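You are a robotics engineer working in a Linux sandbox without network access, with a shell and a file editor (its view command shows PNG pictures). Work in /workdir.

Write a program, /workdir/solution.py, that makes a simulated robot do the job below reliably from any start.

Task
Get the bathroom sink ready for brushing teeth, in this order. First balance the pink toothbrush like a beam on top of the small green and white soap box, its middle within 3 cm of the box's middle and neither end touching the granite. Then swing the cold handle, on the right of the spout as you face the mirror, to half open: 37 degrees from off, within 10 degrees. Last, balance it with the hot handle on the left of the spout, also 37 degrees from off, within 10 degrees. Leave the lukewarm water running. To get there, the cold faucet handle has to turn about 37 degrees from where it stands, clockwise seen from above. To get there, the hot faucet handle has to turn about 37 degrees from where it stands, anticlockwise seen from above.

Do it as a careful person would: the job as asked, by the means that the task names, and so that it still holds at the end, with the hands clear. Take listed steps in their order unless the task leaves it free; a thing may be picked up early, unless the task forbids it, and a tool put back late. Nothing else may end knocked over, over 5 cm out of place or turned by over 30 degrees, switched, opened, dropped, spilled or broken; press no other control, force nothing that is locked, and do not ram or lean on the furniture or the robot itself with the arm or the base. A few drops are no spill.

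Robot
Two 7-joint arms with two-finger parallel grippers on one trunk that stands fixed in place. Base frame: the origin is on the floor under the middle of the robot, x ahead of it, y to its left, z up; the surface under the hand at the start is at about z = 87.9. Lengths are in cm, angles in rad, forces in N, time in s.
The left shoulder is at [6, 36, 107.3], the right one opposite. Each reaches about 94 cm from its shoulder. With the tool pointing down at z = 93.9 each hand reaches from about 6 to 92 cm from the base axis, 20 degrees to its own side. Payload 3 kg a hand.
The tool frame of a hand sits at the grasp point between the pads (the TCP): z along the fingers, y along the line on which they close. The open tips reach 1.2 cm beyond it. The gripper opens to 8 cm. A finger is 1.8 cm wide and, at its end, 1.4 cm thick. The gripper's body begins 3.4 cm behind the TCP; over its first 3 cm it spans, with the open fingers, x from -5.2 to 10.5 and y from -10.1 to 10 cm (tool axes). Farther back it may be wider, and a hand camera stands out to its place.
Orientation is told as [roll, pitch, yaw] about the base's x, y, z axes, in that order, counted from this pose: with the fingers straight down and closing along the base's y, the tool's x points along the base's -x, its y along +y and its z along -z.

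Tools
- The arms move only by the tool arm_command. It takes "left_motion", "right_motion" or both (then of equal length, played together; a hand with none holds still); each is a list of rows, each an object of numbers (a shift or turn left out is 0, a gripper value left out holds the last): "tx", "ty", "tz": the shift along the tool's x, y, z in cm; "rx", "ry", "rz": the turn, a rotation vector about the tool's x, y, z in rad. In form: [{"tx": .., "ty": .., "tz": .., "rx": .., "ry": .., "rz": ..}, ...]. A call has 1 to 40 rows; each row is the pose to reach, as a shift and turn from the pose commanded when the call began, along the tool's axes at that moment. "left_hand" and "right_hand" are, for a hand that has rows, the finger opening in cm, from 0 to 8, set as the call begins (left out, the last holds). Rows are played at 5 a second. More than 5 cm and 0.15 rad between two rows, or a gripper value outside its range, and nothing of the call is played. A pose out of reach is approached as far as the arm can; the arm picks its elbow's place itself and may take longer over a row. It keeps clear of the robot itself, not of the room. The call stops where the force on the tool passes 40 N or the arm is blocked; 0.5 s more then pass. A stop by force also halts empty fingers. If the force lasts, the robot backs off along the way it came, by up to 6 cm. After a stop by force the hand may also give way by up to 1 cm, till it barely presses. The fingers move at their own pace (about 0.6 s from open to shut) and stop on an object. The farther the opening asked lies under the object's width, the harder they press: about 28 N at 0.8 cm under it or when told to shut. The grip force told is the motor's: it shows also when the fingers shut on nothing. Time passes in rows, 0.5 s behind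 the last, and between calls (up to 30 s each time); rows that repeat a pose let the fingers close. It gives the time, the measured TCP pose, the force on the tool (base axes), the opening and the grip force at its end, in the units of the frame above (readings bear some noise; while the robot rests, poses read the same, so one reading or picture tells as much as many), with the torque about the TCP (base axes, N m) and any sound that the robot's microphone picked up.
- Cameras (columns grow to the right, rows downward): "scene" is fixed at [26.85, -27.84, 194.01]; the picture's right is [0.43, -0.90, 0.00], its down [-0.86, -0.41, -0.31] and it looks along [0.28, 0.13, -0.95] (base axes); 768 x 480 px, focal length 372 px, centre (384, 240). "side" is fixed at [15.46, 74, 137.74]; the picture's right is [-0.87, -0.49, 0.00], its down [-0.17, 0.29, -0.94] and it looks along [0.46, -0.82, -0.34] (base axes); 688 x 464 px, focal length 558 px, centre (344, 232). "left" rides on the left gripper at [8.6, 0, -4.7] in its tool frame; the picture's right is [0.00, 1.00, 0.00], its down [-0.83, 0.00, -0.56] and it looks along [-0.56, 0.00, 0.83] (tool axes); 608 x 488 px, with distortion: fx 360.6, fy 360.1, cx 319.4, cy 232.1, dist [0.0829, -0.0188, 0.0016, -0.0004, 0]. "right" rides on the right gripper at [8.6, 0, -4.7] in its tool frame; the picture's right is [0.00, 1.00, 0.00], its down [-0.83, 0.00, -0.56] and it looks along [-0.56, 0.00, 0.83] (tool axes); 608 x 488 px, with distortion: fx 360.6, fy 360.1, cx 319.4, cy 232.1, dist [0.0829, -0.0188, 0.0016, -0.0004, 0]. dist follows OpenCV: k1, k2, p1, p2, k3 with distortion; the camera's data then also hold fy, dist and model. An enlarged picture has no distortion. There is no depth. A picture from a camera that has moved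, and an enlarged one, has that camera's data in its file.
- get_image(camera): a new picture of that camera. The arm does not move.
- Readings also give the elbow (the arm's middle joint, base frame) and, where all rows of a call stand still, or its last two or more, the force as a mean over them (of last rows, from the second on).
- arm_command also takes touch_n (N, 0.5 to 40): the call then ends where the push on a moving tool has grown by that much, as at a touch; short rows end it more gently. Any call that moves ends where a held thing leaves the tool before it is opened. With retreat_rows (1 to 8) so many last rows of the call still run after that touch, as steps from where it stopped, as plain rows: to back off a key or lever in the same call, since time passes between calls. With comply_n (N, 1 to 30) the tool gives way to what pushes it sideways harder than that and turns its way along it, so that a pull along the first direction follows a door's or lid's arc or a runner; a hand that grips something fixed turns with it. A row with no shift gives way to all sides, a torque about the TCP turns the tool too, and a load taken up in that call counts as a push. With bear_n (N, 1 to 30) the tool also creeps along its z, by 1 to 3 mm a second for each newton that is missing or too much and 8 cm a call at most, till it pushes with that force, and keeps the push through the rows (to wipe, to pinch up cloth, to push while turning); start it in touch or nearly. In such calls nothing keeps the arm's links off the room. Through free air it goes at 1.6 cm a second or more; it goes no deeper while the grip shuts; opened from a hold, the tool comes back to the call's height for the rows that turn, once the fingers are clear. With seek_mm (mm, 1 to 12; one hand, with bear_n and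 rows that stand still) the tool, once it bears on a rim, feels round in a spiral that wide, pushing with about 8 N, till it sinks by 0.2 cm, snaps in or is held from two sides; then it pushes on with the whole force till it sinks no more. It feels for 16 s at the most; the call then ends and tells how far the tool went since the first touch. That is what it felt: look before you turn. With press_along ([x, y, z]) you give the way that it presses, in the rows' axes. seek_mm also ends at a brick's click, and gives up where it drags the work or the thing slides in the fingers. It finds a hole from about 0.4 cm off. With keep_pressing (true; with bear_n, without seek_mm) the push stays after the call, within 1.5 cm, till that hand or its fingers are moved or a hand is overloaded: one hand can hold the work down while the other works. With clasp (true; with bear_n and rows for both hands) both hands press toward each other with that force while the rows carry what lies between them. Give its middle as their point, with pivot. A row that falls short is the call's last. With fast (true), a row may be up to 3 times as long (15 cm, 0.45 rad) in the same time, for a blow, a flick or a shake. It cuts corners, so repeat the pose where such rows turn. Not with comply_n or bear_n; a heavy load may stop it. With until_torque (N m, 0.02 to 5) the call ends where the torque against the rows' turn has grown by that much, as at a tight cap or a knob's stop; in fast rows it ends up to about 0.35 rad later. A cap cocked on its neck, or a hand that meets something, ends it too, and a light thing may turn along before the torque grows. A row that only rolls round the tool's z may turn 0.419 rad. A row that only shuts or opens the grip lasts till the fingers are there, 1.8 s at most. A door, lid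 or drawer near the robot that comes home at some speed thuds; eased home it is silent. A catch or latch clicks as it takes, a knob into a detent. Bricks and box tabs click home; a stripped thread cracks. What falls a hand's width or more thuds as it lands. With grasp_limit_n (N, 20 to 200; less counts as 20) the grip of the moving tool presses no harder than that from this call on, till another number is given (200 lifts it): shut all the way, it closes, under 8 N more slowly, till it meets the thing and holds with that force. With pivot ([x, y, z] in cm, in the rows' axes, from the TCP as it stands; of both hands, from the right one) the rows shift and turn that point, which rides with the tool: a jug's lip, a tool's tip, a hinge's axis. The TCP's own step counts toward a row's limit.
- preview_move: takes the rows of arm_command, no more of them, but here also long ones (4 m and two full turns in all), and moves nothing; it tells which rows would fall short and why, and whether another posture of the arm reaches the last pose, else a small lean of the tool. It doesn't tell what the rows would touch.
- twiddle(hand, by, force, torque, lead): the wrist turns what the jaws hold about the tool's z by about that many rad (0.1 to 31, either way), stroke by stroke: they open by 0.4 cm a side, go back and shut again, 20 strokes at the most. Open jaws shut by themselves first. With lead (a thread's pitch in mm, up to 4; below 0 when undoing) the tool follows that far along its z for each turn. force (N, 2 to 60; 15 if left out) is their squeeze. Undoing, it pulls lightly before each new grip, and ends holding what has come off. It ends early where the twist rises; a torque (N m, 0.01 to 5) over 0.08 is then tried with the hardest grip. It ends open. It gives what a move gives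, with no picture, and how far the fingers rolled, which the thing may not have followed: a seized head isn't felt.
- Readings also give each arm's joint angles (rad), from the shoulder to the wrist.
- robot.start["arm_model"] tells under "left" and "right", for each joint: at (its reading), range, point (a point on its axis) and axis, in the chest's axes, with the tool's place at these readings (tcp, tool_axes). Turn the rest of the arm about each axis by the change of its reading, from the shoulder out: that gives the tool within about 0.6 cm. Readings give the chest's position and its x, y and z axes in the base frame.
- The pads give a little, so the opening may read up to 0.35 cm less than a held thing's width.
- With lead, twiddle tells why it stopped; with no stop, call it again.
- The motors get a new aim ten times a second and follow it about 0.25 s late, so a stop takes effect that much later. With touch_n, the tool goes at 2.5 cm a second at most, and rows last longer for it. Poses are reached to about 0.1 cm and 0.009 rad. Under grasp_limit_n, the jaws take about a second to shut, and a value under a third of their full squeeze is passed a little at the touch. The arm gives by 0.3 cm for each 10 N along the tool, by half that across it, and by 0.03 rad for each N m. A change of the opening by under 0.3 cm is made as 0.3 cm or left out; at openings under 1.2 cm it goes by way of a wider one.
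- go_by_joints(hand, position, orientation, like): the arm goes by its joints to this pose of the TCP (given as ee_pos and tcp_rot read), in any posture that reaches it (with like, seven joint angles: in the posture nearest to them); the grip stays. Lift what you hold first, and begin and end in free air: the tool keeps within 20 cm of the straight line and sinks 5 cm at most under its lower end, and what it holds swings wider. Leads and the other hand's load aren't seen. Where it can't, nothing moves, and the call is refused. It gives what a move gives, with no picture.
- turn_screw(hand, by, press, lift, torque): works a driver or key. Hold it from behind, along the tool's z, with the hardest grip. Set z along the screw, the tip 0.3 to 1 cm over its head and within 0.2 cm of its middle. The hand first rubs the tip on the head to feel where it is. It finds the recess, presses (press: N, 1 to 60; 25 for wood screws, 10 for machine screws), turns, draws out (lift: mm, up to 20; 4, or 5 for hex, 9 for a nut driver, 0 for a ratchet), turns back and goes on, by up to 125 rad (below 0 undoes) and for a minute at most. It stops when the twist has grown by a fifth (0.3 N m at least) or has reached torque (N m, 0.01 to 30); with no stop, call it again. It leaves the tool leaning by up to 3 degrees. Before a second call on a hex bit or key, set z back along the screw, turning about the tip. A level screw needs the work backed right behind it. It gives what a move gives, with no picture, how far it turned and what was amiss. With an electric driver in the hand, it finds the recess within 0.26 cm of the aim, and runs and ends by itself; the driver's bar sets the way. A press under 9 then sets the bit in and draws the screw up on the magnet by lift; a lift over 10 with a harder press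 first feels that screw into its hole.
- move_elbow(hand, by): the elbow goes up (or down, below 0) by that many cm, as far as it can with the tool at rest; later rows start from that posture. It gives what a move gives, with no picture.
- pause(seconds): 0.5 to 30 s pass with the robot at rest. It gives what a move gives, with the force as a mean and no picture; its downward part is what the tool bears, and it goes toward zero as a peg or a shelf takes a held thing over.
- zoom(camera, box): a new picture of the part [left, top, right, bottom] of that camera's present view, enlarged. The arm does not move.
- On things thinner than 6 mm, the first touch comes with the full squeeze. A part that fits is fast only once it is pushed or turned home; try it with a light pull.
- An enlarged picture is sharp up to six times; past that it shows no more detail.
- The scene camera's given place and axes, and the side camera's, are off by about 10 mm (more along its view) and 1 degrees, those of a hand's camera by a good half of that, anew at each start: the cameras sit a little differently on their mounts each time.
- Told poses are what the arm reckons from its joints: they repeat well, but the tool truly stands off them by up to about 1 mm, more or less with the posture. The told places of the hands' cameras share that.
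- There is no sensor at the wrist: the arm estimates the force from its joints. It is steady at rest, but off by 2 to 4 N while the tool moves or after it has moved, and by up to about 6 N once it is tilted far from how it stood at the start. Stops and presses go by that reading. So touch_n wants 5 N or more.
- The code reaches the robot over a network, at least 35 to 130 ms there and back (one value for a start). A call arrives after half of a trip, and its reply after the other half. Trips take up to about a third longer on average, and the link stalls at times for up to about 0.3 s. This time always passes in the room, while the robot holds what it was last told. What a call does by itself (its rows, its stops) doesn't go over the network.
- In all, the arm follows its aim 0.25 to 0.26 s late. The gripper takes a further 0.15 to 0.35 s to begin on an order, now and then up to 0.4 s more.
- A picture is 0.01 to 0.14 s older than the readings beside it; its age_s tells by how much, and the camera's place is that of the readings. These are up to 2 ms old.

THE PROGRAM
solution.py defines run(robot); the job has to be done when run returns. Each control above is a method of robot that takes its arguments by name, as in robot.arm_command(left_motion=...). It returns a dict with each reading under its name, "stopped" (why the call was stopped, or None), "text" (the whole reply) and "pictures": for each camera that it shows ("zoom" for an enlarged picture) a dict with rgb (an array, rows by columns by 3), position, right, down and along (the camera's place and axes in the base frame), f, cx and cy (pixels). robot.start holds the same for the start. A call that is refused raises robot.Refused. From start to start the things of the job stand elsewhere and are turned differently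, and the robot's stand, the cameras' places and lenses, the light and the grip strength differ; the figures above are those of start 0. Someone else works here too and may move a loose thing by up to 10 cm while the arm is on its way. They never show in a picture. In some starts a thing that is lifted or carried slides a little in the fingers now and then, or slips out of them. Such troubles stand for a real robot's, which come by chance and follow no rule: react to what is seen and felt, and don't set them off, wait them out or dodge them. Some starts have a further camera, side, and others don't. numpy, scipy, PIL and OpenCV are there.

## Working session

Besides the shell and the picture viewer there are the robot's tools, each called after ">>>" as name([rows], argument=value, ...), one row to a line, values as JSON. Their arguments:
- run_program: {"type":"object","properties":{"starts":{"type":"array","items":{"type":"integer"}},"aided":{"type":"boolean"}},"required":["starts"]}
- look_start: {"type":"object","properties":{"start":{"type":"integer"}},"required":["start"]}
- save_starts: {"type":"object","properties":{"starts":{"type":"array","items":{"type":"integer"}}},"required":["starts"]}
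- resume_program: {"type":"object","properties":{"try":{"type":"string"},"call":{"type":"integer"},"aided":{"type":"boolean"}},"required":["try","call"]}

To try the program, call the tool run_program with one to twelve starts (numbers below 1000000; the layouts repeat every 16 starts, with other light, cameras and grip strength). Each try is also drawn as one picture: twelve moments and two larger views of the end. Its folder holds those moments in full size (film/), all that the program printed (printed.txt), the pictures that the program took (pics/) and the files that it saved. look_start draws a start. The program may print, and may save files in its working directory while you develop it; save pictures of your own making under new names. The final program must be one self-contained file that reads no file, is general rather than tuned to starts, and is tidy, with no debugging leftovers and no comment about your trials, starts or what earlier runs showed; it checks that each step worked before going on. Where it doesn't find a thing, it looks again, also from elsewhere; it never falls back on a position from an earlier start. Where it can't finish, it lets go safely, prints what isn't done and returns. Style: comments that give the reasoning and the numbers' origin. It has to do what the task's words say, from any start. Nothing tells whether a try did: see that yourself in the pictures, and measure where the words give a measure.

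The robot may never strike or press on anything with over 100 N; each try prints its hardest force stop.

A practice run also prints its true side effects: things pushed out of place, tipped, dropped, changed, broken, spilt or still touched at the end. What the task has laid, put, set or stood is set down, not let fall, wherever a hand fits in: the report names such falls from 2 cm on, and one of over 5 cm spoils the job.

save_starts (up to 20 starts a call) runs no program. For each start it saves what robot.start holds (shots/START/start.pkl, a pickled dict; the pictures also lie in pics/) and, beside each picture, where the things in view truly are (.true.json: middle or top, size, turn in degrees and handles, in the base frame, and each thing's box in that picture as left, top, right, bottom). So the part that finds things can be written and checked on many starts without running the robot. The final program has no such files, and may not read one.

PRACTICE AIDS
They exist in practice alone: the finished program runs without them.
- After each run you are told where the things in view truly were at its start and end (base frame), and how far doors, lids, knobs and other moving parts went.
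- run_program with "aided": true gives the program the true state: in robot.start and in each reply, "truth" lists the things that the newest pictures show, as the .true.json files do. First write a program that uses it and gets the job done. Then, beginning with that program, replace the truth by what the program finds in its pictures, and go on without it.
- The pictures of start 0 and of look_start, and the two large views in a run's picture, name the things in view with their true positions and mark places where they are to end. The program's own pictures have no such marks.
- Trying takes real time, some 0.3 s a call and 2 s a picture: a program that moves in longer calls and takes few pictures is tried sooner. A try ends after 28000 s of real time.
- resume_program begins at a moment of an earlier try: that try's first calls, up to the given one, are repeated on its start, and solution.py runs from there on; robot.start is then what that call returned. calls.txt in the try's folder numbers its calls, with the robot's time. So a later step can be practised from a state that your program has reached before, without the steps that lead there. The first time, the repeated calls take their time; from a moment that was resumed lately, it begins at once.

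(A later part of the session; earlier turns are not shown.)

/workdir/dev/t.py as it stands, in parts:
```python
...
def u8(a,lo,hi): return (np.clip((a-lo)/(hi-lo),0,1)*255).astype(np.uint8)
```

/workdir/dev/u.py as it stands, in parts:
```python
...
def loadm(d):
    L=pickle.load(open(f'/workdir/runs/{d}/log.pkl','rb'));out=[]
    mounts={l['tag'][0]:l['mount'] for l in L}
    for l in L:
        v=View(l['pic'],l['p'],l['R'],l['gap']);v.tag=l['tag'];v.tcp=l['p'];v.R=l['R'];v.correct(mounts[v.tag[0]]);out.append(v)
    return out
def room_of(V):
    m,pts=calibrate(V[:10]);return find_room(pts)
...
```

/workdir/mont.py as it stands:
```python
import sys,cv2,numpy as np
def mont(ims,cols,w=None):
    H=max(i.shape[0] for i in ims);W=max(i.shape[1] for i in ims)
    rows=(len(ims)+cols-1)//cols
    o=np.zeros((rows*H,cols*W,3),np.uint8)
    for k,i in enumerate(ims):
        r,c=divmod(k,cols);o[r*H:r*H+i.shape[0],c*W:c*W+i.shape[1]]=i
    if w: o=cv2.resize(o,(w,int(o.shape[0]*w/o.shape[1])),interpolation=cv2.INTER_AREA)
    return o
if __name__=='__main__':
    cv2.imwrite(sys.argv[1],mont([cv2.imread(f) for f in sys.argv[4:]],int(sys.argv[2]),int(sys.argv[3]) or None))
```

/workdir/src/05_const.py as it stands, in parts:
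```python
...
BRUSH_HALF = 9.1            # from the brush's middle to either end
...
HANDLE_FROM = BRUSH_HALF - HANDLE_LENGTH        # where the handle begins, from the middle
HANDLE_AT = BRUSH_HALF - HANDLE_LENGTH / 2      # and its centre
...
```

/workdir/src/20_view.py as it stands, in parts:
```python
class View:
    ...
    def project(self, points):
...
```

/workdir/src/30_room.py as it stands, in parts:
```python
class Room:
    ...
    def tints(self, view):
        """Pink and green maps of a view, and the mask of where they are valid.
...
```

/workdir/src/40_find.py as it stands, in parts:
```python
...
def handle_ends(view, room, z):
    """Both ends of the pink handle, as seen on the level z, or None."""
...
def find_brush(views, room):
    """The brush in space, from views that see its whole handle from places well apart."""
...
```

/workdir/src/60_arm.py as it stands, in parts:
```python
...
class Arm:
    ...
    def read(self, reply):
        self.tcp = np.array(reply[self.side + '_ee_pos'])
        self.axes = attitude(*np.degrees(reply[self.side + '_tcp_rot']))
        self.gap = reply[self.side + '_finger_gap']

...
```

>>> run_program(starts=[0,1,2,4,7,9])

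```text
start 0: the program ran to its end; ended at 159 s after 102 calls; force stops 0; side effects: none; picture: runs/016_start0/film.png
truly, at the start (base frame, cm): pink toothbrush middle [45.1, -45.8, 88.6], turned 180.0 degrees; bar soap box middle [76.4, -39.8, 89.5], turned -61.0 degrees; cold faucet handle middle [77.7, 16.2, 94.4], turned to 0.0 degrees (shut 0.0, open 75.0); hot faucet handle middle [77.7, 28.9, 94.4], turned to 0.0 degrees (shut 0.0, open 75.0); orange washcloth middle [43.5, -17.3, 89.0], its own corners [[52.5, -7.1, 88.2], [50.9, -6.8, 88.7], [50.9, -6.5, 89.3], [52.6, -8.7, 89.7]], 27% lying open; bathroom spray trigger middle [64.4, 51.7, 108.7], turned to -0.0 degrees (shut 0.0, open 22.0); mini hair clip middle [60.0, -14.4, 88.4], turned -170.0 degrees; mini hair clip jaw middle [60.0, -14.0, 88.4], turned to -0.0 degrees (shut 0.0, open 55.0); tall plastic cup middle [71.5, -12.6, 96.3], turned -125.0 degrees; mini hair clip jaw middle [56.5, -9.3, 88.4], turned to -0.0 degrees (shut 0.0, open 55.0); mini hair clip middle [56.9, -9.4, 88.4], turned -110.0 degrees; blue soap pump middle [74.7, 7.1, 107.2], slid to -0.0 (shut 0.0, open 1.3); lilac soap pump middle [78.4, -2.1, 104.4], slid to -0.0 (shut 0.0, open 1.3); sink drain lift rod middle [80.9, 22.6, 95.1], slid to -0.0 (shut 0.0, open 2.4); bathroom spray middle [66.3, 55.0, 100.9], turned -30.0 degrees; blue soap bottle middle [75.2, 6.5, 96.1], turned -145.0 degrees
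truly, at the end (base frame, cm): pink toothbrush middle [75.0, -39.6, 91.8], turned 138.0 degrees; bar soap box middle [76.4, -39.8, 89.5], turned -61.0 degrees; cold faucet handle middle [77.7, 16.2, 94.4], turned to 0.0 degrees (shut 0.0, open 75.0); hot faucet handle middle [77.7, 28.9, 94.4], turned to 0.0 degrees (shut 0.0, open 75.0); orange washcloth middle [43.5, -17.3, 89.0], its own corners [[52.5, -7.1, 88.2], [50.9, -6.8, 88.7], [50.9, -6.5, 89.3], [52.6, -8.7, 89.7]], 27% lying open; bathroom spray trigger middle [64.4, 51.7, 108.7], turned to -0.0 degrees (shut 0.0, open 22.0); paper towel roll middle [63.4, -61.4, 102.3], turned 180.0 degrees; wipes tub lid middle [55.7, 62.7, 109.4], turned to -0.0 degrees (shut 0.0, open 120.0)
truly, parts that move: cold faucet handle turns from 0 (shut) to 75 (open) degrees: 0 at the start, 0 to 0 on the way, 0 at the end; hot faucet handle turns from 0 (shut) to 75 (open) degrees: 0 at the start, 0 to 0 on the way, 0 at the end; bathroom spray trigger turns from 0 (shut) to 22 (open) degrees: -0 at the start, -0 to -0 on the way, -0 at the end; mini hair clip jaw turns from 0 (shut) to 55 (open) degrees: -0 at the start, -0 to -0 on the way, -0 at the end; mini hair clip jaw turns from 0 (shut) to 55 (open) degrees: -0 at the start, -0 to -0 on the way, -0 at the end; blue soap pump slides from 0 (shut) to 13 (open) mm: -0 at the start, -0 to -0 on the way, -0 at the end; lilac soap pump slides from 0 (shut) to 13 (open) mm: -0 at the start, -0 to -0 on the way, -0 at the end; sink drain lift rod slides from 0 (shut) to 24 (open) mm: -0 at the start, -0 to -0 on the way, -0 at the end
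drop short by 7 (50.0, -21)
[10] find_brush Brush[ 45.01 -45.92  88.38] h-0.1 p-0.0
[10] find_box Box[ 76.31 -39.88  91.13] 300
[12] plan 0.60 Grip-0.8 z[ 0.21  0.   -0.98] cam-1 Brush[ 74.79 -39.5   91.58] h-42.1 p-0.0 True
[14] pick Brush[ 45.03 -45.84  88.38] h-0.2 p-0.0
dropped at [ 67.59 -40.42  94.08]
[24] find_brush Brush[ 67.88 -42.62  88.38] h-36.2 p0.0
[24] find_box Box[ 76.31 -39.88  91.13] 300
  hindered right [ 66.76 -41.53 124.91] for [ 66.91 -45.62 125.  ] {} None
[26] plan 0.69 Grip-0.8 z[ 0.21  0.   -0.98] cam-1 Brush[ 74.79 -39.5   91.58] h-42.2 p-0.0 True
[28] pick Brush[ 67.8  -42.45  88.38] h-36.5 p0.0
[29] box_match 0.99
[39] find_brush Brush[ 75.06 -39.93  91.58] h-41.5 p0.0
[39] find_box Box[ 76.31 -39.88  91.13] 300
elbow out [np.float64(50.59), np.float64(37.29)]

start 1: the program ran to its end; ended at 425 s after 272 calls; force stops 0; side effects: none; picture: runs/016_start1/film.png
truly, at the start (base frame, cm): pink toothbrush middle [44.5, -35.9, 88.6], turned 180.0 degrees; bar soap box middle [58.9, -34.6, 89.5], turned 98.0 degrees; cold faucet handle middle [72.7, 21.2, 94.4], turned to 0.0 degrees (shut 0.0, open 75.0); hot faucet handle middle [72.7, 34.0, 94.4], turned to 0.0 degrees (shut 0.0, open 75.0); bathroom spray trigger middle [59.4, 56.7, 108.7], turned to -0.0 degrees (shut 0.0, open 22.0); lilac soap pump middle [73.4, 2.9, 104.4], slid to -0.0 (shut 0.0, open 1.3); tall plastic cup middle [66.5, -7.6, 96.3], turned -125.0 degrees; blue soap pump middle [69.8, 12.1, 107.2], slid to -0.0 (shut 0.0, open 1.3); glass spray trigger middle [71.2, 61.4, 111.5], turned to -0.0 degrees (shut 0.0, open 22.0); lilac soap bottle middle [74.0, 2.4, 94.7], turned -130.0 degrees; bathroom spray middle [61.3, 60.0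, 100.9], turned -30.0 degrees; sink drain lift rod middle [75.9, 27.6, 95.1], slid to -0.0 (shut 0.0, open 2.4); blue soap bottle middle [70.2, 11.5, 96.1], turned -145.0 degrees; wipes tub middle [50.8, 67.7, 98.4], turned -80.0 degrees; glass spray middle [72.4, 65.0, 102.3], turned -20.0 degrees; orange washcloth middle [38.5, -12.3, 89.0], its own corners [[47.5, -2.1, 88.2], [45.9, -1.8, 88.7], [45.9, -1.5, 89.3], [47.6, -3.7, 89.7]], 27% lying open
truly, at the end (base frame, cm): pink toothbrush middle [51.7, -35.0, 90.8], turned 174.0 degrees; bar soap box middle [58.9, -34.6, 89.5], turned 98.0 degrees; cold faucet handle middle [72.7, 21.2, 94.4], turned to 0.0 degrees (shut 0.0, open 75.0); hot faucet handle middle [72.7, 34.0, 94.4], turned to 0.0 degrees (shut 0.0, open 75.0); bathroom spray trigger middle [59.4, 56.7, 108.7], turned to -0.0 degrees (shut 0.0, open 22.0); orange washcloth middle [38.5, -12.3, 89.0], its own corners [[47.5, -2.1, 88.2], [45.9, -1.8, 88.7], [45.9, -1.5, 89.3], [47.6, -3.7, 89.7]], 27% lying open; wipes tub middle [50.8, 67.7, 98.4], turned -80.0 degrees; mini hair clip middle [55.0, -9.4, 88.4], turned -170.0 degrees; mini hair clip jaw middle [55.0, -9.0, 88.4], turned to -0.0 degrees (shut 0.0, open 55.0); bathroom spray middle [61.3, 60.0, 100.9], turned -30.0 degrees; mini hair clip jaw middle [51.5, -4.2, 88.4], turned to -0.0 degrees (shut 0.0, open 55.0); mini hair clip middle [51.9, -4.4, 88.4], turned -110.0 degrees; glass spray trigger middle [71.2, 61.4, 111.5], turned to -0.0 degrees (shut 0.0, open 22.0)
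truly, parts that move: cold faucet handle turns from 0 (shut) to 75 (open) degrees: 0 at the start, 0 to 0 on the way, 0 at the end; hot faucet handle turns from 0 (shut) to 75 (open) degrees: 0 at the start, 0 to 0 on the way, 0 at the end; bathroom spray trigger turns from 0 (shut) to 22 (open) degrees: -0 at the start, -0 to -0 on the way, -0 at the end; lilac soap pump slides from 0 (shut) to 13 (open) mm: -0 at the start, -0 to -0 on the way, -0 at the end; blue soap pump slides from 0 (shut) to 13 (open) mm: -0 at the start, -0 to -0 on the way, -0 at the end; glass spray trigger turns from 0 (shut) to 22 (open) degrees: -0 at the start, -0 to -0 on the way, -0 at the end; sink drain lift rod slides from 0 (shut) to 24 (open) mm: -0 at the start, -0 to -0 on the way, -0 at the end; mini hair clip jaw turns from 0 (shut) to 55 (open) degrees: -0 at the start, -0 to -0 on the way, -0 at the end
drop short by 6 (63.5, -9)
[10] find_brush Brush[ 44.41 -35.98  88.34] h-0.1 p0.0
[10] find_box Box[ 58.73 -34.77  91.09] 96
[12] plan 0.13 Grip2.0 z[ 0.  0. -1.] cam-1 Brush[ 57.59 -34.77  91.54] h-0.1 p-0.0 True
[14] pick Brush[ 44.42 -35.95  88.34] h-0.1 p0.0
dropped at [ 53.65 -35.23  93.73]
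[24] find_brush Brush[ 51.63 -35.11  90.35] h-6.0 p14.1
[24] find_box Box[ 58.73 -34.77  91.09] 96
[26] plan 0.16 Grip-0.8 z[ 0.  0. -1.] cam-1 Brush[ 57.59 -34.77  91.54] h-6.0 p-0.0 True
[27] pick None
[37] find_brush Brush[ 51.63 -35.1   90.37] h-6.0 p14.5
[37] find_box Box[ 58.93 -34.57  91.09] 96
[39] plan 0.16 Grip0.6 z[ 0.  0. -1.] cam-1 Brush[ 57.79 -34.57  91.54] h-6.0 p-0.0 True
[40] pick None
[50] find_brush Brush[ 51.64 -35.09  90.36] h-6.1 p14.3
[50] find_box Box[ 58.93 -34.57  91.09] 96
[52] plan 0.16 Grip0.6 z[ 0.  0. -1.] cam-1 Brush[ 57.79 -34.57  91.54] h-6.1 p-0.0 True
[53] pick None
[63] find_brush Brush[ 51.58 -35.08  90.44] h-6.1 p14.0
[63] find_box Box[ 58.73 -34.77  91.09] 96
[65] plan 0.16 Grip-0.8 z[ 0.  0. -1.] cam-1 Brush[ 57.59 -34.77  91.54] h-6.1 p-0.0 True
[66] pick None
[76] find_brush Brush[ 51.66 -35.12  90.3 ] h-6.0 p14.4
[76] find_box Box[ 58.73 -34.57  91.09] 96
[78] plan 0.16 Grip-0.8 z[ 0.  0. -1.] cam-1 Brush[ 57.59 -34.57  91.54] h-6.0 p-0.0 True
[79] pick None
[89] find_brush Brush[ 51.62 -35.12  90.34] h-5.9 p14.6
[89] find_box Box[ 58.73 -34.77  91.09] 96
[91] plan 0.16 Grip-0.8 z[ 0.  0. -1.] cam-1 Brush[ 57.59 -34.77  91.54] h-5.9 p-0.0 True
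[92] pick None
[102] find_brush Brush[ 51.6  -35.09  90.41] h-6.0 p14.2
[102] find_box Box[ 58.73 -34.77  91.09] 96
[104] plan 0.16 Grip-0.8 z[ 0.  0. -1.] cam-1 Brush[ 57.59 -34.77  91.54] h-6.0 p-0.0 True
[105] pick None
[115] find_brush Brush[ 51.64 -35.11  90.34] h-6.0 p14.4
[115] find_box Box[ 58.73 -34.57  91.09] 96
Not done: balancing the toothbrush, half opening the cold lever, half opening the hot lever (the toothbrush does not lie well on the box).
elbow out [np.float64(51.41), np.float64(36.11)]

start 2: the program ran to its end; ended at 428 s after 272 calls; force stops 0; side effects: none; picture: runs/016_start2/film.png
truly, at the start (base frame, cm): pink toothbrush middle [44.6, -37.9, 88.6], turned 180.0 degrees; bar soap box middle [66.7, -36.9, 89.5], turned -70.0 degrees; cold faucet handle middle [72.7, 11.2, 94.4], turned to 0.0 degrees (shut 0.0, open 75.0); hot faucet handle middle [72.7, 24.0, 94.4], turned to 0.0 degrees (shut 0.0, open 75.0); lilac soap pump middle [73.4, -7.1, 104.4], slid to -0.0 (shut 0.0, open 1.3); tall plastic cup middle [66.5, -17.6, 96.3], turned -125.0 degrees; blue soap pump middle [69.7, 2.1, 107.2], slid to -0.0 (shut 0.0, open 1.3); mini hair clip jaw middle [55.0, -19.0, 88.4], turned to -0.0 degrees (shut 0.0, open 55.0); mini hair clip middle [55.0, -19.4, 88.4], turned -170.0 degrees; mini hair clip middle [51.9, -14.4, 88.4], turned -110.0 degrees; lilac soap bottle middle [74.0, -7.6, 94.7], turned -130.0 degrees; mini hair clip jaw middle [51.5, -14.2, 88.4], turned to -0.0 degrees (shut 0.0, open 55.0); blue soap bottle middle [70.2, 1.5, 96.1], turned -145.0 degrees; sink drain lift rod middle [75.9, 17.6, 95.1], slid to -0.0 (shut 0.0, open 2.4); orange washcloth middle [38.5, -22.3, 89.0],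 its own corners [[47.5, -12.1, 88.2], [45.9, -11.8, 88.7], [45.9, -11.5, 89.3], [47.6, -13.7, 89.7]], 27% lying open; glass spray trigger middle [71.1, 51.4, 111.5], turned to -0.0 degrees (shut 0.0, open 22.0)
truly, at the end (base frame, cm): pink toothbrush middle [58.3, -37.3, 90.6], turned 171.0 degrees; bar soap box middle [66.7, -36.9, 89.5], turned -70.0 degrees; cold faucet handle middle [72.7, 11.2, 94.4], turned to 0.0 degrees (shut 0.0, open 75.0); hot faucet handle middle [72.7, 24.0, 94.4], turned to 0.0 degrees (shut 0.0, open 75.0); orange washcloth middle [38.5, -22.3, 89.0], its own corners [[47.5, -12.1, 88.2], [45.9, -11.8, 88.7], [45.9, -11.5, 89.3], [47.6, -13.7, 89.7]], 27% lying open; bathroom spray trigger middle [59.4, 46.7, 108.7], turned to -0.0 degrees (shut 0.0, open 22.0); wipes tub lid middle [50.7, 57.7, 109.4], turned to -0.0 degrees (shut 0.0, open 120.0); blue soap pump middle [69.7, 2.1, 107.2], slid to -0.0 (shut 0.0, open 1.3); mini hair clip middle [55.0, -19.4, 88.4], turned -170.0 degrees; mini hair clip jaw middle [55.0, -19.0, 88.4], turned to -0.0 degrees (shut 0.0, open 55.0); mini hair clip jaw middle [51.5, -14.2, 88.4], turned to -0.0 degrees (shut 0.0, open 55.0); mini hair clip middle [51.9, -14.4, 88.4], turned -110.0 degrees; tall plastic cup middle [66.5, -17.6, 96.3], turned -125.0 degrees
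truly, parts that move: cold faucet handle turns from 0 (shut) to 75 (open) degrees: 0 at the start, 0 to 0 on the way, 0 at the end; hot faucet handle turns from 0 (shut) to 75 (open) degrees: 0 at the start, 0 to 0 on the way, 0 at the end; lilac soap pump slides from 0 (shut) to 13 (open) mm: -0 at the start, -0 to -0 on the way, -0 at the end; blue soap pump slides from 0 (shut) to 13 (open) mm: -0 at the start, -0 to -0 on the way, -0 at the end; mini hair clip jaw turns from 0 (shut) to 55 (open) degrees: -0 at the start, -0 to -0 on the way, -0 at the end; mini hair clip jaw turns from 0 (shut) to 55 (open) degrees: -0 at the start, -0 to -0 on the way, -0 at the end; sink drain lift rod slides from 0 (shut) to 24 (open) mm: -0 at the start, -0 to -0 on the way, -0 at the end; glass spray trigger turns from 0 (shut) to 22 (open) degrees: -0 at the start, -0 to -0 on the way, -0 at the end
drop short by 8 (58.9, -17)
[10] find_brush Brush[ 44.57 -37.94  88.48] h-0.0 p0.0
[10] find_box Box[ 66.73 -36.92  91.23] 294
[12] plan 0.15 Grip2.0 z[ 0.  0. -1.] cam-1 Brush[ 65.59 -36.92  91.68] h-6.0 p-0.0 True
[14] pick Brush[ 44.43 -37.95  88.48] h-0.0 p0.0
dropped at [ 59.8  -37.5   93.86]
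[24] find_brush Brush[ 58.3  -37.33  90.22] h-8.7 p13.6
[24] find_box Box[ 66.73 -36.92  91.23] 294
[26] plan 0.16 Grip-0.8 z[ 0.  0. -1.] cam-1 Brush[ 65.59 -36.92  91.68] h-8.7 p-0.0 True
[27] pick None
[37] find_brush Brush[ 58.33 -37.35  90.17] h-8.6 p13.8
[37] find_box Box[ 66.73 -36.92  91.23] 294
[39] plan 0.16 Grip-0.8 z[ 0.  0. -1.] cam-1 Brush[ 65.59 -36.92  91.68] h-8.6 p-0.0 True
[40] pick None
[50] find_brush Brush[ 58.33 -37.34  90.2 ] h-8.7 p13.4
[50] find_box Box[ 66.73 -36.92  91.23] 294
[52] plan 0.16 Grip-0.8 z[ 0.  0. -1.] cam-1 Brush[ 65.59 -36.92  91.68] h-8.7 p-0.0 True
[53] pick None
[63] find_brush Brush[ 58.32 -37.33  90.27] h-8.7 p13.4
[63] find_box Box[ 66.73 -36.92  91.23] 294
[65] plan 0.16 Grip-0.8 z[ 0.  0. -1.] cam-1 Brush[ 65.59 -36.92  91.68] h-8.7 p-0.0 True
[66] pick None
[76] find_brush Brush[ 58.32 -37.36  90.24] h-8.7 p13.3
[76] find_box Box[ 66.73 -36.92  91.23] 294
[78] plan 0.16 Grip-0.8 z[ 0.  0. -1.] cam-1 Brush[ 65.59 -36.92  91.68] h-8.7 p-0.0 True
[79] pick None
[89] find_brush Brush[ 58.37 -37.36  90.22] h-8.6 p13.6
[89] find_box Box[ 66.73 -36.92  91.23] 294
[91] plan 0.16 Grip-0.8 z[ 0.  0. -1.] cam-1 Brush[ 65.59 -36.92  91.68] h-8.6 p-0.0 True
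[92] pick None
[102] find_brush Brush[ 58.39 -37.38  90.22] h-8.7 p13.4
[102] find_box Box[ 66.73 -36.92  91.23] 294
[104] plan 0.16 Grip-0.8 z[ 0.  0. -1.] cam-1 Brush[ 65.59 -36.92  91.68] h-8.7 p-0.0 True
[105] pick None
[115] find_brush Brush[ 58.25 -37.28  90.22] h-8.7 p13.6
[115] find_box Box[ 66.53 -36.92  91.23] 294
Not done: balancing the toothbrush, half opening the cold lever, half opening the hot lever (the toothbrush does not lie well on the box).
elbow out [np.float64(57.81), np.float64(37.39)]

start 4: the program ran to its end; ended at 448 s after 274 calls; force stops 0; side effects: none; picture: runs/016_start4/film.png
truly, at the start (base frame, cm): pink toothbrush middle [42.8, -34.6, 88.6], turned 180.0 degrees; bar soap box middle [62.4, -35.5, 89.5], turned -172.0 degrees; cold faucet handle middle [77.7, 16.2, 94.4], turned to 0.0 degrees (shut 0.0, open 75.0); hot faucet handle middle [77.7, 28.9, 94.4], turned to 0.0 degrees (shut 0.0, open 75.0); bathroom spray trigger middle [64.4, 51.7, 108.7], turned to -0.0 degrees (shut 0.0, open 22.0); mini hair clip jaw middle [56.5, -9.3, 88.4], turned to -0.0 degrees (shut 0.0, open 55.0); orange washcloth middle [43.5, -17.3, 89.0], its own corners [[52.5, -7.1, 88.2], [50.9, -6.8, 88.7], [50.9, -6.5, 89.3], [52.6, -8.7, 89.7]], 27% lying open; mini hair clip middle [56.9, -9.4, 88.4], turned -110.0 degrees; mini hair clip jaw middle [60.0, -14.0, 88.4], turned to -0.0 degrees (shut 0.0, open 55.0); mini hair clip middle [60.0, -14.4, 88.4], turned -170.0 degrees; tall plastic cup middle [71.5, -12.6, 96.3], turned -125.0 degrees; lilac soap pump middle [78.4, -2.1, 104.4], slid to -0.0 (shut 0.0, open 1.3); blue soap pump middle [74.7, 7.1, 107.2], slid to -0.0 (shut 0.0, open 1.3); bathroom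 spray middle [66.3, 55.0, 100.9], turned -30.0 degrees; wipes tub middle [55.8, 62.7, 98.4], turned -80.0 degrees; lilac soap bottle middle [79.0, -2.6, 94.7], turned -130.0 degrees
truly, at the end (base frame, cm): pink toothbrush middle [53.1, -35.3, 90.7], turned -177.0 degrees; bar soap box middle [62.4, -35.5, 89.5], turned -172.0 degrees; cold faucet handle middle [77.7, 16.2, 94.4], turned to 0.0 degrees (shut 0.0, open 75.0); hot faucet handle middle [77.7, 28.9, 94.4], turned to 0.0 degrees (shut 0.0, open 75.0); bathroom spray trigger middle [64.4, 51.7, 108.7], turned to -0.0 degrees (shut 0.0, open 22.0); orange washcloth middle [43.5, -17.3, 89.0], its own corners [[52.5, -7.1, 88.2], [50.9, -6.8, 88.7], [50.9, -6.5, 89.3], [52.6, -8.7, 89.7]], 27% lying open; wipes tub lid middle [55.7, 62.7, 109.4], turned to -0.0 degrees (shut 0.0, open 120.0); wipes tub middle [55.8, 62.7, 98.4], turned -80.0 degrees
truly, parts that move: cold faucet handle turns from 0 (shut) to 75 (open) degrees: 0 at the start, 0 to 0 on the way, 0 at the end; hot faucet handle turns from 0 (shut) to 75 (open) degrees: 0 at the start, 0 to 0 on the way, 0 at the end; bathroom spray trigger turns from 0 (shut) to 22 (open) degrees: -0 at the start, -0 to -0 on the way, -0 at the end; mini hair clip jaw turns from 0 (shut) to 55 (open) degrees: -0 at the start, -0 to -0 on the way, -0 at the end; mini hair clip jaw turns from 0 (shut) to 55 (open) degrees: -0 at the start, -0 to -0 on the way, -0 at the end; lilac soap pump slides from 0 (shut) to 13 (open) mm: -0 at the start, -0 to -0 on the way, -0 at the end; blue soap pump slides from 0 (shut) to 13 (open) mm: -0 at the start, -0 to -0 on the way, -0 at the end; glass spray trigger turns from 0 (shut) to 22 (open) degrees: -0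 at the start, -0 to -0 on the way, -0 at the end
drop short by 9 (50.8, -13)
[10] find_brush Brush[ 42.75 -34.8   88.33] h-0.2 p-0.0
[10] find_box Box[ 62.3  -35.66  91.08] 186
[12] plan 0.08 Grip2.0 z[ 0.  0. -1.] cam-1 Brush[ 61.54 -35.66  91.53] h-0.2 p-0.0 True
[14] pick Brush[ 42.7  -34.71  88.33] h-0.2 p-0.0
dropped at [ 54.69 -35.24  93.74]
[24] find_brush Brush[ 53.07 -35.47  90.28] h3.2 p13.6
[24] find_box Box[ 62.3  -35.66  91.08] 186
[26] plan 0.10 Grip0.6 z[ 0.  0. -1.] cam-1 Brush[ 61.54 -35.66  91.53] h3.2 p0.0 True
[27] pick None
[37] find_brush Brush[ 53.14 -35.47  90.22] h2.6 p11.4
[37] find_box Box[ 62.3  -35.66  91.08] 186
[39] plan 0.10 Grip0.6 z[ 0.  0. -1.] cam-1 Brush[ 61.54 -35.66  91.53] h2.6 p0.0 True
[40] pick None
[50] find_brush Brush[ 53.07 -35.46  90.3 ] h2.6 p11.9
[50] find_box Box[ 62.3  -35.66  91.08] 186
[52] plan 0.10 Grip0.6 z[ 0.  0. -1.] cam-1 Brush[ 61.54 -35.66  91.53] h2.6 p0.0 True
[53] pick None
[63] find_brush Brush[ 53.05 -35.47  90.26] h3.3 p14.0
[63] find_box Box[ 62.3  -35.66  91.08] 186
[65] plan 0.10 Grip0.6 z[ 0.  0. -1.] cam-1 Brush[ 61.54 -35.66  91.53] h3.3 p0.0 True
[66] pick None
[76] find_brush Brush[ 53.29 -35.48  90.05] h2.7 p9.5
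[76] find_box Box[ 62.3  -35.66  91.08] 186
[78] plan 0.10 Grip0.6 z[ 0.  0. -1.] cam-1 Brush[ 61.54 -35.66  91.53] h2.7 p0.0 True
[79] pick None
[89] find_brush Brush[ 53.09 -35.46  90.26] h2.9 p12.7
[89] find_box Box[ 62.3  -35.66  91.08] 186
[91] plan 0.10 Grip0.6 z[ 0.  0. -1.] cam-1 Brush[ 61.54 -35.66  91.53] h2.9 p0.0 True
[92] pick None
[102] find_brush Brush[ 53.03 -35.45  90.3 ] h3.2 p13.7
[102] find_box Box[ 62.3  -35.66  91.08] 186
[104] plan 0.10 Grip0.6 z[ 0.  0. -1.] cam-1 Brush[ 61.54 -35.66  91.53] h3.2 p0.0 True
[105] pick None
[115] find_brush Brush[ 53.13 -35.46  90.24] h2.5 p11.3
[115] find_box Box[ 62.3  -35.66  91.08] 186
Not done: balancing the toothbrush, half opening the cold lever, half opening the hot lever (the toothbrush does not lie well on the box).
elbow out [np.float64(53.39), np.float64(36.39)]

start 7: the program ran to its end; ended at 429 s after 273 calls; force stops 0; side effects: none; picture: runs/016_start7/film.png
truly, at the start (base frame, cm): pink toothbrush middle [34.5, -48.0, 88.6], turned 180.0 degrees; bar soap box middle [62.3, -37.5, 89.5], turned 46.0 degrees; cold faucet handle middle [67.7, 16.2, 94.4], turned to 0.0 degrees (shut 0.0, open 75.0); hot faucet handle middle [67.7, 29.0, 94.4], turned to 0.0 degrees (shut 0.0, open 75.0); lilac soap pump middle [68.4, -2.1, 104.4], slid to -0.0 (shut 0.0, open 1.3); tall plastic cup middle [61.5, -12.6, 96.3], turned -125.0 degrees; blue soap pump middle [64.7, 7.1, 107.2], slid to -0.0 (shut 0.0, open 1.3); sink drain lift rod middle [70.9, 22.6, 95.1], slid to -0.0 (shut 0.0, open 2.4); lilac soap bottle middle [69.0, -2.6, 94.7], turned -130.0 degrees; bathroom spray trigger middle [54.4, 51.8, 108.7], turned to -0.0 degrees (shut 0.0, open 22.0); blue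 soap bottle middle [65.2, 6.5, 96.1], turned -145.0 degrees; glass spray trigger middle [66.2, 56.4, 111.5], turned to -0.0 degrees (shut 0.0, open 22.0); bathroom spray middle [56.3, 55.0, 100.9], turned -30.0 degrees; glass spray middle [67.4, 60.0, 102.3], turned -20.0 degrees; orange washcloth middle [33.5, -17.3, 89.0], its own corners [[42.5, -7.1, 88.2], [40.9, -6.8, 88.7], [40.9, -6.5, 89.3], [42.6, -8.7, 89.7]], 27% lying open; wipes tub middle [45.8, 62.7, 98.4], turned -80.0 degrees
truly, at the end (base frame, cm): pink toothbrush middle [56.0, -40.6, 91.1], turned -179.0 degrees; bar soap box middle [62.3, -37.5, 89.5], turned 46.0 degrees; cold faucet handle middle [67.7, 16.2, 94.4], turned to 0.0 degrees (shut 0.0, open 75.0); hot faucet handle middle [67.7, 29.0, 94.4], turned to 0.0 degrees (shut 0.0, open 75.0); bathroom spray trigger middle [54.4, 51.8, 108.7], turned to -0.0 degrees (shut 0.0, open 22.0); orange washcloth middle [33.5, -17.3, 89.0], its own corners [[42.5, -7.1, 88.2], [40.9, -6.8, 88.7], [40.9, -6.5, 89.3], [42.6, -8.7, 89.7]], 27% lying open; blue soap pump middle [64.7, 7.1, 107.2], slid to -0.0 (shut 0.0, open 1.3); mini hair clip middle [50.0, -14.4, 88.4], turned -170.0 degrees; tall plastic cup middle [61.5, -12.6, 96.3], turned -125.0 degrees; mini hair clip jaw middle [50.0, -14.0, 88.4], turned to -0.0 degrees (shut 0.0, open 55.0); mini hair clip jaw middle [46.5, -9.2, 88.4], turned to -0.0 degrees (shut 0.0, open 55.0); mini hair clip middle [46.9, -9.4, 88.4], turned -110.0 degrees; paper towel roll middle [53.4, -61.4, 102.3], turned 180.0 degrees; glass spray trigger middle [66.2, 56.4, 111.5], turned to -0.0 degrees (shut 0.0, open 22.0); bathroom spray middle [56.3, 55.0, 100.9], turned -30.0 degrees
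truly, parts that move: cold faucet handle turns from 0 (shut) to 75 (open) degrees: 0 at the start, 0 to 0 on the way, 0 at the end; hot faucet handle turns from 0 (shut) to 75 (open) degrees: 0 at the start, 0 to 0 on the way, 0 at the end; lilac soap pump slides from 0 (shut) to 13 (open) mm: -0 at the start, -0 to -0 on the way, -0 at the end; blue soap pump slides from 0 (shut) to 13 (open) mm: -0 at the start, -0 to -0 on the way, -0 at the end; sink drain lift rod slides from 0 (shut) to 24 (open) mm: -0 at the start, -0 to -0 on the way, -0 at the end; bathroom spray trigger turns from 0 (shut) to 22 (open) degrees: -0 at the start, -0 to -0 on the way, -0 at the end; glass spray trigger turns from 0 (shut) to 22 (open) degrees: -0 at the start, -0 to -0 on the way, -0 at the end; mini hair clip jaw turns from 0 (shut) to 55 (open) degrees: -0 at the start, -0 to -0 on the way, -0 at the end
drop short by 6 (64.5, -13)
[10] find_brush Brush[ 34.51 -47.97  88.41] h-0.6 p0.0
[10] find_box Box[ 62.3  -37.5   91.16] 48
[12] plan 0.12 Grip2.0 z[ 0.  0. -1.] cam-1 Brush[ 61.54 -37.5   91.61] h11.4 p0.0 True
[14] pick Brush[ 34.46 -48.01  88.41] h-0.2 p0.0
dropped at [ 58.15 -39.25  93.78]
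[24] find_brush Brush[ 56.01 -40.58  90.85] h1.5 p15.7
[24] find_box Box[ 62.3  -37.5   91.16] 42
[26] plan 0.28 Grip-0.8 z[-0.17  0.   -0.98] cam-1 Brush[ 61.54 -37.88  91.61] h25.5 p0.0 True
[27] pick None
[37] find_brush Brush[ 56.06 -40.62  90.74] h1.7 p16.3
[37] find_box Box[ 62.3  -37.7   91.16] 42
[39] plan 0.26 Grip-0.8 z[-0.17  0.   -0.98] cam-1 Brush[ 61.54 -38.08  91.61] h25.7 p0.0 True
[40] pick None
[50] find_brush Brush[ 56.03 -40.6   90.82] h1.6 p15.8
[50] find_box Box[ 62.3  -37.5   91.16] 42
[52] plan 0.28 Grip-0.8 z[-0.17  0.   -0.98] cam-1 Brush[ 61.54 -37.88  91.61] h25.6 p0.0 True
[53] pick None
[63] find_brush Brush[ 56.02 -40.57  90.87] h1.4 p15.4
[63] find_box Box[ 62.3  -37.5   91.16] 42
[65] plan 0.28 Grip-0.8 z[-0.17  0.   -0.98] cam-1 Brush[ 61.54 -37.88  91.61] h25.4 p0.0 True
[66] pick None
[76] find_brush Brush[ 56.06 -40.6   90.8 ] h1.4 p15.3
[76] find_box Box[ 62.3  -37.5   91.16] 48
[78] plan 0.31 Grip-0.8 z[-0.17  0.   -0.98] cam-1 Brush[ 61.54 -37.88  91.61] h25.4 p0.0 True
[79] pick None
[89] find_brush Brush[ 56.04 -40.6   90.8 ] h1.6 p15.5
[89] find_box Box[ 62.3  -37.5   91.16] 42
[91] plan 0.29 Grip-0.8 z[-0.17  0.   -0.98] cam-1 Brush[ 61.54 -37.88  91.61] h25.6 p0.0 True
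[92] pick None
[102] find_brush Brush[ 56.04 -40.59  90.81] h1.6 p15.9
[102] find_box Box[ 62.3  -37.5   91.16] 42
[104] plan 0.28 Grip-0.8 z[-0.17  0.   -0.98] cam-1 Brush[ 61.54 -37.88  91.61] h25.6 p0.0 True
[105] pick None
[115] find_brush Brush[ 56.04 -40.61  90.77] h1.6 p15.9
[115] find_box Box[ 62.3  -37.5   91.16] 48
Not done: balancing the toothbrush, half opening the cold lever, half opening the hot lever (the toothbrush does not lie well on the box).
elbow out [np.float64(53.91), np.float64(37.5)]

start 9: the program ran to its end; ended at 442 s after 274 calls; force stops 0; side effects: none; picture: runs/016_start9/film.png
truly, at the start (base frame, cm): pink toothbrush middle [43.3, -31.2, 88.6], turned 180.0 degrees; bar soap box middle [67.0, -37.6, 89.5], turned 113.0 degrees; cold faucet handle middle [77.7, 16.2, 94.4], turned to 0.0 degrees (shut 0.0, open 75.0); hot faucet handle middle [77.7, 28.9, 94.4], turned to 0.0 degrees (shut 0.0, open 75.0); tall plastic cup middle [71.5, -12.6, 96.3], turned -125.0 degrees; mini hair clip middle [60.0, -14.4, 88.4], turned -170.0 degrees; mini hair clip jaw middle [60.0, -14.0, 88.4], turned to -0.0 degrees (shut 0.0, open 55.0); lilac soap pump middle [78.4, -2.1, 104.4], slid to -0.0 (shut 0.0, open 1.3); bathroom spray trigger middle [64.4, 51.7, 108.7], turned to -0.0 degrees (shut 0.0, open 22.0); mini hair clip middle [56.9, -9.4, 88.4], turned -110.0 degrees; mini hair clip jaw middle [56.5, -9.3, 88.4], turned to -0.0 degrees (shut 0.0, open 55.0); orange washcloth middle [43.5, -17.3, 89.0], its own corners [[52.5, -7.1, 88.2], [50.9, -6.8, 88.7], [50.9, -6.5, 89.3], [52.6, -8.7, 89.7]], 27% lying open; blue soap pump middle [74.7, 7.1, 107.2], slid to -0.0 (shut 0.0, open 1.3); lilac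 soap bottle middle [79.0, -2.6, 94.7], turned -130.0 degrees; bathroom spray middle [66.3, 55.0, 100.9], turned -30.0 degrees; blue soap bottle middle [75.2, 6.5, 96.1], turned -145.0 degrees
truly, at the end (base frame, cm): pink toothbrush middle [61.2, -38.4, 91.0], turned 163.0 degrees; bar soap box middle [67.0, -37.6, 89.5], turned 113.0 degrees; cold faucet handle middle [77.7, 16.2, 94.4], turned to 0.0 degrees (shut 0.0, open 75.0); hot faucet handle middle [77.7, 28.9, 94.4], turned to 0.0 degrees (shut 0.0, open 75.0); bathroom spray trigger middle [64.4, 51.7, 108.7], turned to -0.0 degrees (shut 0.0, open 22.0); orange washcloth middle [43.5, -17.3, 89.0], its own corners [[52.5, -7.1, 88.2], [50.9, -6.8, 88.7], [50.9, -6.5, 89.3], [52.6, -8.7, 89.7]], 27% lying open; wipes tub middle [55.8, 62.7, 98.4], turned -80.0 degrees
truly, parts that move: cold faucet handle turns from 0 (shut) to 75 (open) degrees: 0 at the start, 0 to 0 on the way, 0 at the end; hot faucet handle turns from 0 (shut) to 75 (open) degrees: 0 at the start, 0 to 0 on the way, 0 at the end; mini hair clip jaw turns from 0 (shut) to 55 (open) degrees: -0 at the start, -0 to -0 on the way, -0 at the end; lilac soap pump slides from 0 (shut) to 13 (open) mm: -0 at the start, -0 to -0 on the way, -0 at the end; bathroom spray trigger turns from 0 (shut) to 22 (open) degrees: -0 at the start, -0 to -0 on the way, -0 at the end; mini hair clip jaw turns from 0 (shut) to 55 (open) degrees: -0 at the start, -0 to -0 on the way, -0 at the end; blue soap pump slides from 0 (shut) to 13 (open) mm: -0 at the start, -0 to -0 on the way, -0 at the end; sink drain lift rod slides from 0 (shut) to 24 (open) mm: -0 at the start, -0 to -0 on the way, -0 at the end
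.4, -18)
[10] find_brush Brush[ 43.25 -31.28  88.26] h0.0 p-0.0
[10] find_box Box[ 67.02 -37.71  91.01] 114
[12] plan 0.21 Grip7.3 z[ 0.  0. -1.] cam-1 Brush[ 65.88 -37.71  91.46] h0.0 p0.0 True
[13] pick None
[23] find_brush Brush[ 46.55 -39.84  88.26] h-7.5 p-0.0
[23] find_box Box[ 67.02 -37.71  91.01] 114
[25] plan 0.12 Grip2.0 z[ 0.  0. -1.] cam-1 Brush[ 65.88 -37.71  91.46] h-7.5 p-0.0 True
[27] pick Brush[ 46.54 -39.81  88.26] h-7.4 p-0.0
dropped at [ 63.1  -38.53  93.75]
[37] find_brush Brush[ 61.31 -38.41  90.41] h-17.0 p16.0
[37] find_box Box[ 67.02 -37.71  91.01] 114
  hindered right [ 66.8  -39.36 125.01] for [ 67.02 -41.41 125.  ] {} None
[39] plan 0.31 Grip7.3 z[-0.17  0.   -0.98] cam-1 Brush[ 66.64 -36.95  91.46] h-71.0 p-0.0 True
[40] pick None
[50] find_brush Brush[ 61.33 -38.42  90.45] h-16.9 p15.9
[50] find_box Box[ 67.02 -37.71  91.01] 114
  hindered right [ 66.89 -40.29 124.86] for [ 67.02 -41.42 125.  ] {} None
[52] plan 0.30 Grip7.3 z[-0.17  0.   -0.98] cam-1 Brush[ 66.64 -36.95  91.46] h-70.9 p-0.0 True
[53] pick None
[63] find_brush Brush[ 61.26 -38.41  90.58] h-16.9 p15.2
[63] find_box Box[ 67.02 -37.71  91.01] 114
  hindered right [ 66.9  -38.4  124.84] for [ 67.02 -41.41 125.  ] {} None
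[65] plan 0.29 Grip7.3 z[-0.17  0.   -0.98] cam-1 Brush[ 66.64 -36.95  91.46] h-70.9 p-0.0 True
[66] pick None
[76] find_brush Brush[ 61.34 -38.39  90.33] h-17.1 p16.1
[76] find_box Box[ 67.02 -37.71  91.01] 114
  hindered right [ 66.88 -38.36 124.89] for [ 67.02 -41.39 125.  ] {} None
[78] plan 0.32 Grip7.3 z[-0.17  0.   -0.98] cam-1 Brush[ 66.64 -36.95  91.46] h-71.1 p-0.0 True
[79] pick None
[89] find_brush Brush[ 61.33 -38.42  90.37] h-16.9 p16.2
[89] find_box Box[ 67.02 -37.71  91.01] 114
  hindered right [ 66.9  -39.41 124.94] for [ 67.02 -41.42 125.  ] {} None
[91] plan 0.31 Grip7.3 z[-0.17  0.   -0.98] cam-1 Brush[ 66.64 -36.95  91.46] h-70.9 p-0.0 True
[92] pick None
[102] find_brush Brush[ 61.3  -38.4   90.49] h-16.9 p15.4
[102] find_box Box[ 67.02 -37.71  91.01] 114
  hindered right [ 66.86 -39.46 124.92] for [ 67.02 -41.4  125.  ] {} None
[104] plan 0.30 Grip7.3 z[-0.17  0.   -0.98] cam-1 Brush[ 66.64 -36.95  91.46] h-70.9 p-0.0 True
[105] pick None
[115] find_brush Brush[ 61.28 -38.41  90.47] h-16.9 p15.7
[115] find_box Box[ 67.02 -37.71  91.01] 114
Not done: balancing the toothbrush, half opening the cold lever, half opening the hot lever (the toothbrush does not lie well on the box).
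elbow out [np.float64(50.08), np.float64(35.51)]
```

```bash
cd /workdir; cat dev/t.py | head -30; cat > dev/t19.py <<'E'
exec(open('/workdir/dev/u.py').read())
ims=[]
for d,i in (('016_start1',26),('016_start2',26),('016_start4',26),('016_start7',26),('016_start9',39)):
    V=loadm(d);room=room_of(V)
    b=find_brush(V[i-12:i-2],room);v=V[i]
    pink,_,valid=room.tints(v)
    im=v.rgb.copy()
    for p in v.project(b.middle+np.outer([HANDLE_FROM,BRUSH_HALF],b.axis)): cv2.circle(im,tuple(map(int,p)),4,(0,0,255),-1)
    ims.append(np.vstack([im,cv2.cvtColor(u8(pink*0.8+0.2*valid,0,1),cv2.COLOR_GRAY2RGB)])[::2,::2])
    print(d,b,handle_ends(v,room,b.middle[2]),handle_ends(v,room,(b.middle+HANDLE_AT*b.axis)[2]))
cv2.imwrite('/workdir/v/lean.png',np.hstack(ims)[...,::-1])
E
python3 dev/t19.py
```

```text
import pickle,glob,sys,time
sys.path.insert(0,'/workdir')
from mont import mont
for f in sorted(glob.glob('/workdir/src/*.py')):
    exec(compile(open(f).read(),f,'exec'))
def load(d):
    L=pickle.load(open(f'/workdir/runs/{d}/log.pkl','rb'));D={}
    for l in L:
        v=View(l['pic'],l['p'],l['R'],l['gap']);v.T=l['T'];v.tag=l['tag'];v.tcp=l['p'];v.R=l['R'];D[l['tag']]=v
    return D
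R8=['008_start%d'%s for s in (0,3,4,7,9,13,14,15)]
R7=['006_start1']+['007_start%d'%s for s in (0,2,5,6,8,10,11,12,13,14)]
def save(name,ims,cols,w=2000):
    cv2.imwrite('/workdir/v/'+name,mont([np.ascontiguousarray(i[...,::-1]) if i.ndim==3 else cv2.cvtColor(i,cv2.COLOR_GRAY2BGR) for i in ims],cols,w))
def u8(a,lo,hi): return (np.clip((a-lo)/(hi-lo),0,1)*255).astype(np.uint8)
016_start1 Brush(middle=array([ 51.63087166, -35.11088951,  90.34663716]), axis=array([ 0.96454435, -0.10155686,  0.24359885])) None None
016_start2 Brush(middle=array([ 58.30102307, -37.32719868,  90.21826768]), axis=array([ 0.96100375, -0.14620294,  0.23472643])) None None
016_start4 Brush(middle=array([ 53.06928331, -35.47415987,  90.2761544 ]), axis=array([0.97041375, 0.05372367, 0.23539523])) None None
016_start7 Brush(middle=array([ 56.00929169, -40.57591611,  90.85110254]), axis=array([0.96224837, 0.02512659, 0.27101058])) None None
016_start9 Brush(middle=array([ 61.31377244, -38.40949098,  90.40593804]), axis=array([ 0.91913487, -0.28076697,  0.27633496])) None [[ 72.25481623 -41.50457622  91.40074388]
 [ 59.34143655 -37.82859975  91.40074388]]
```

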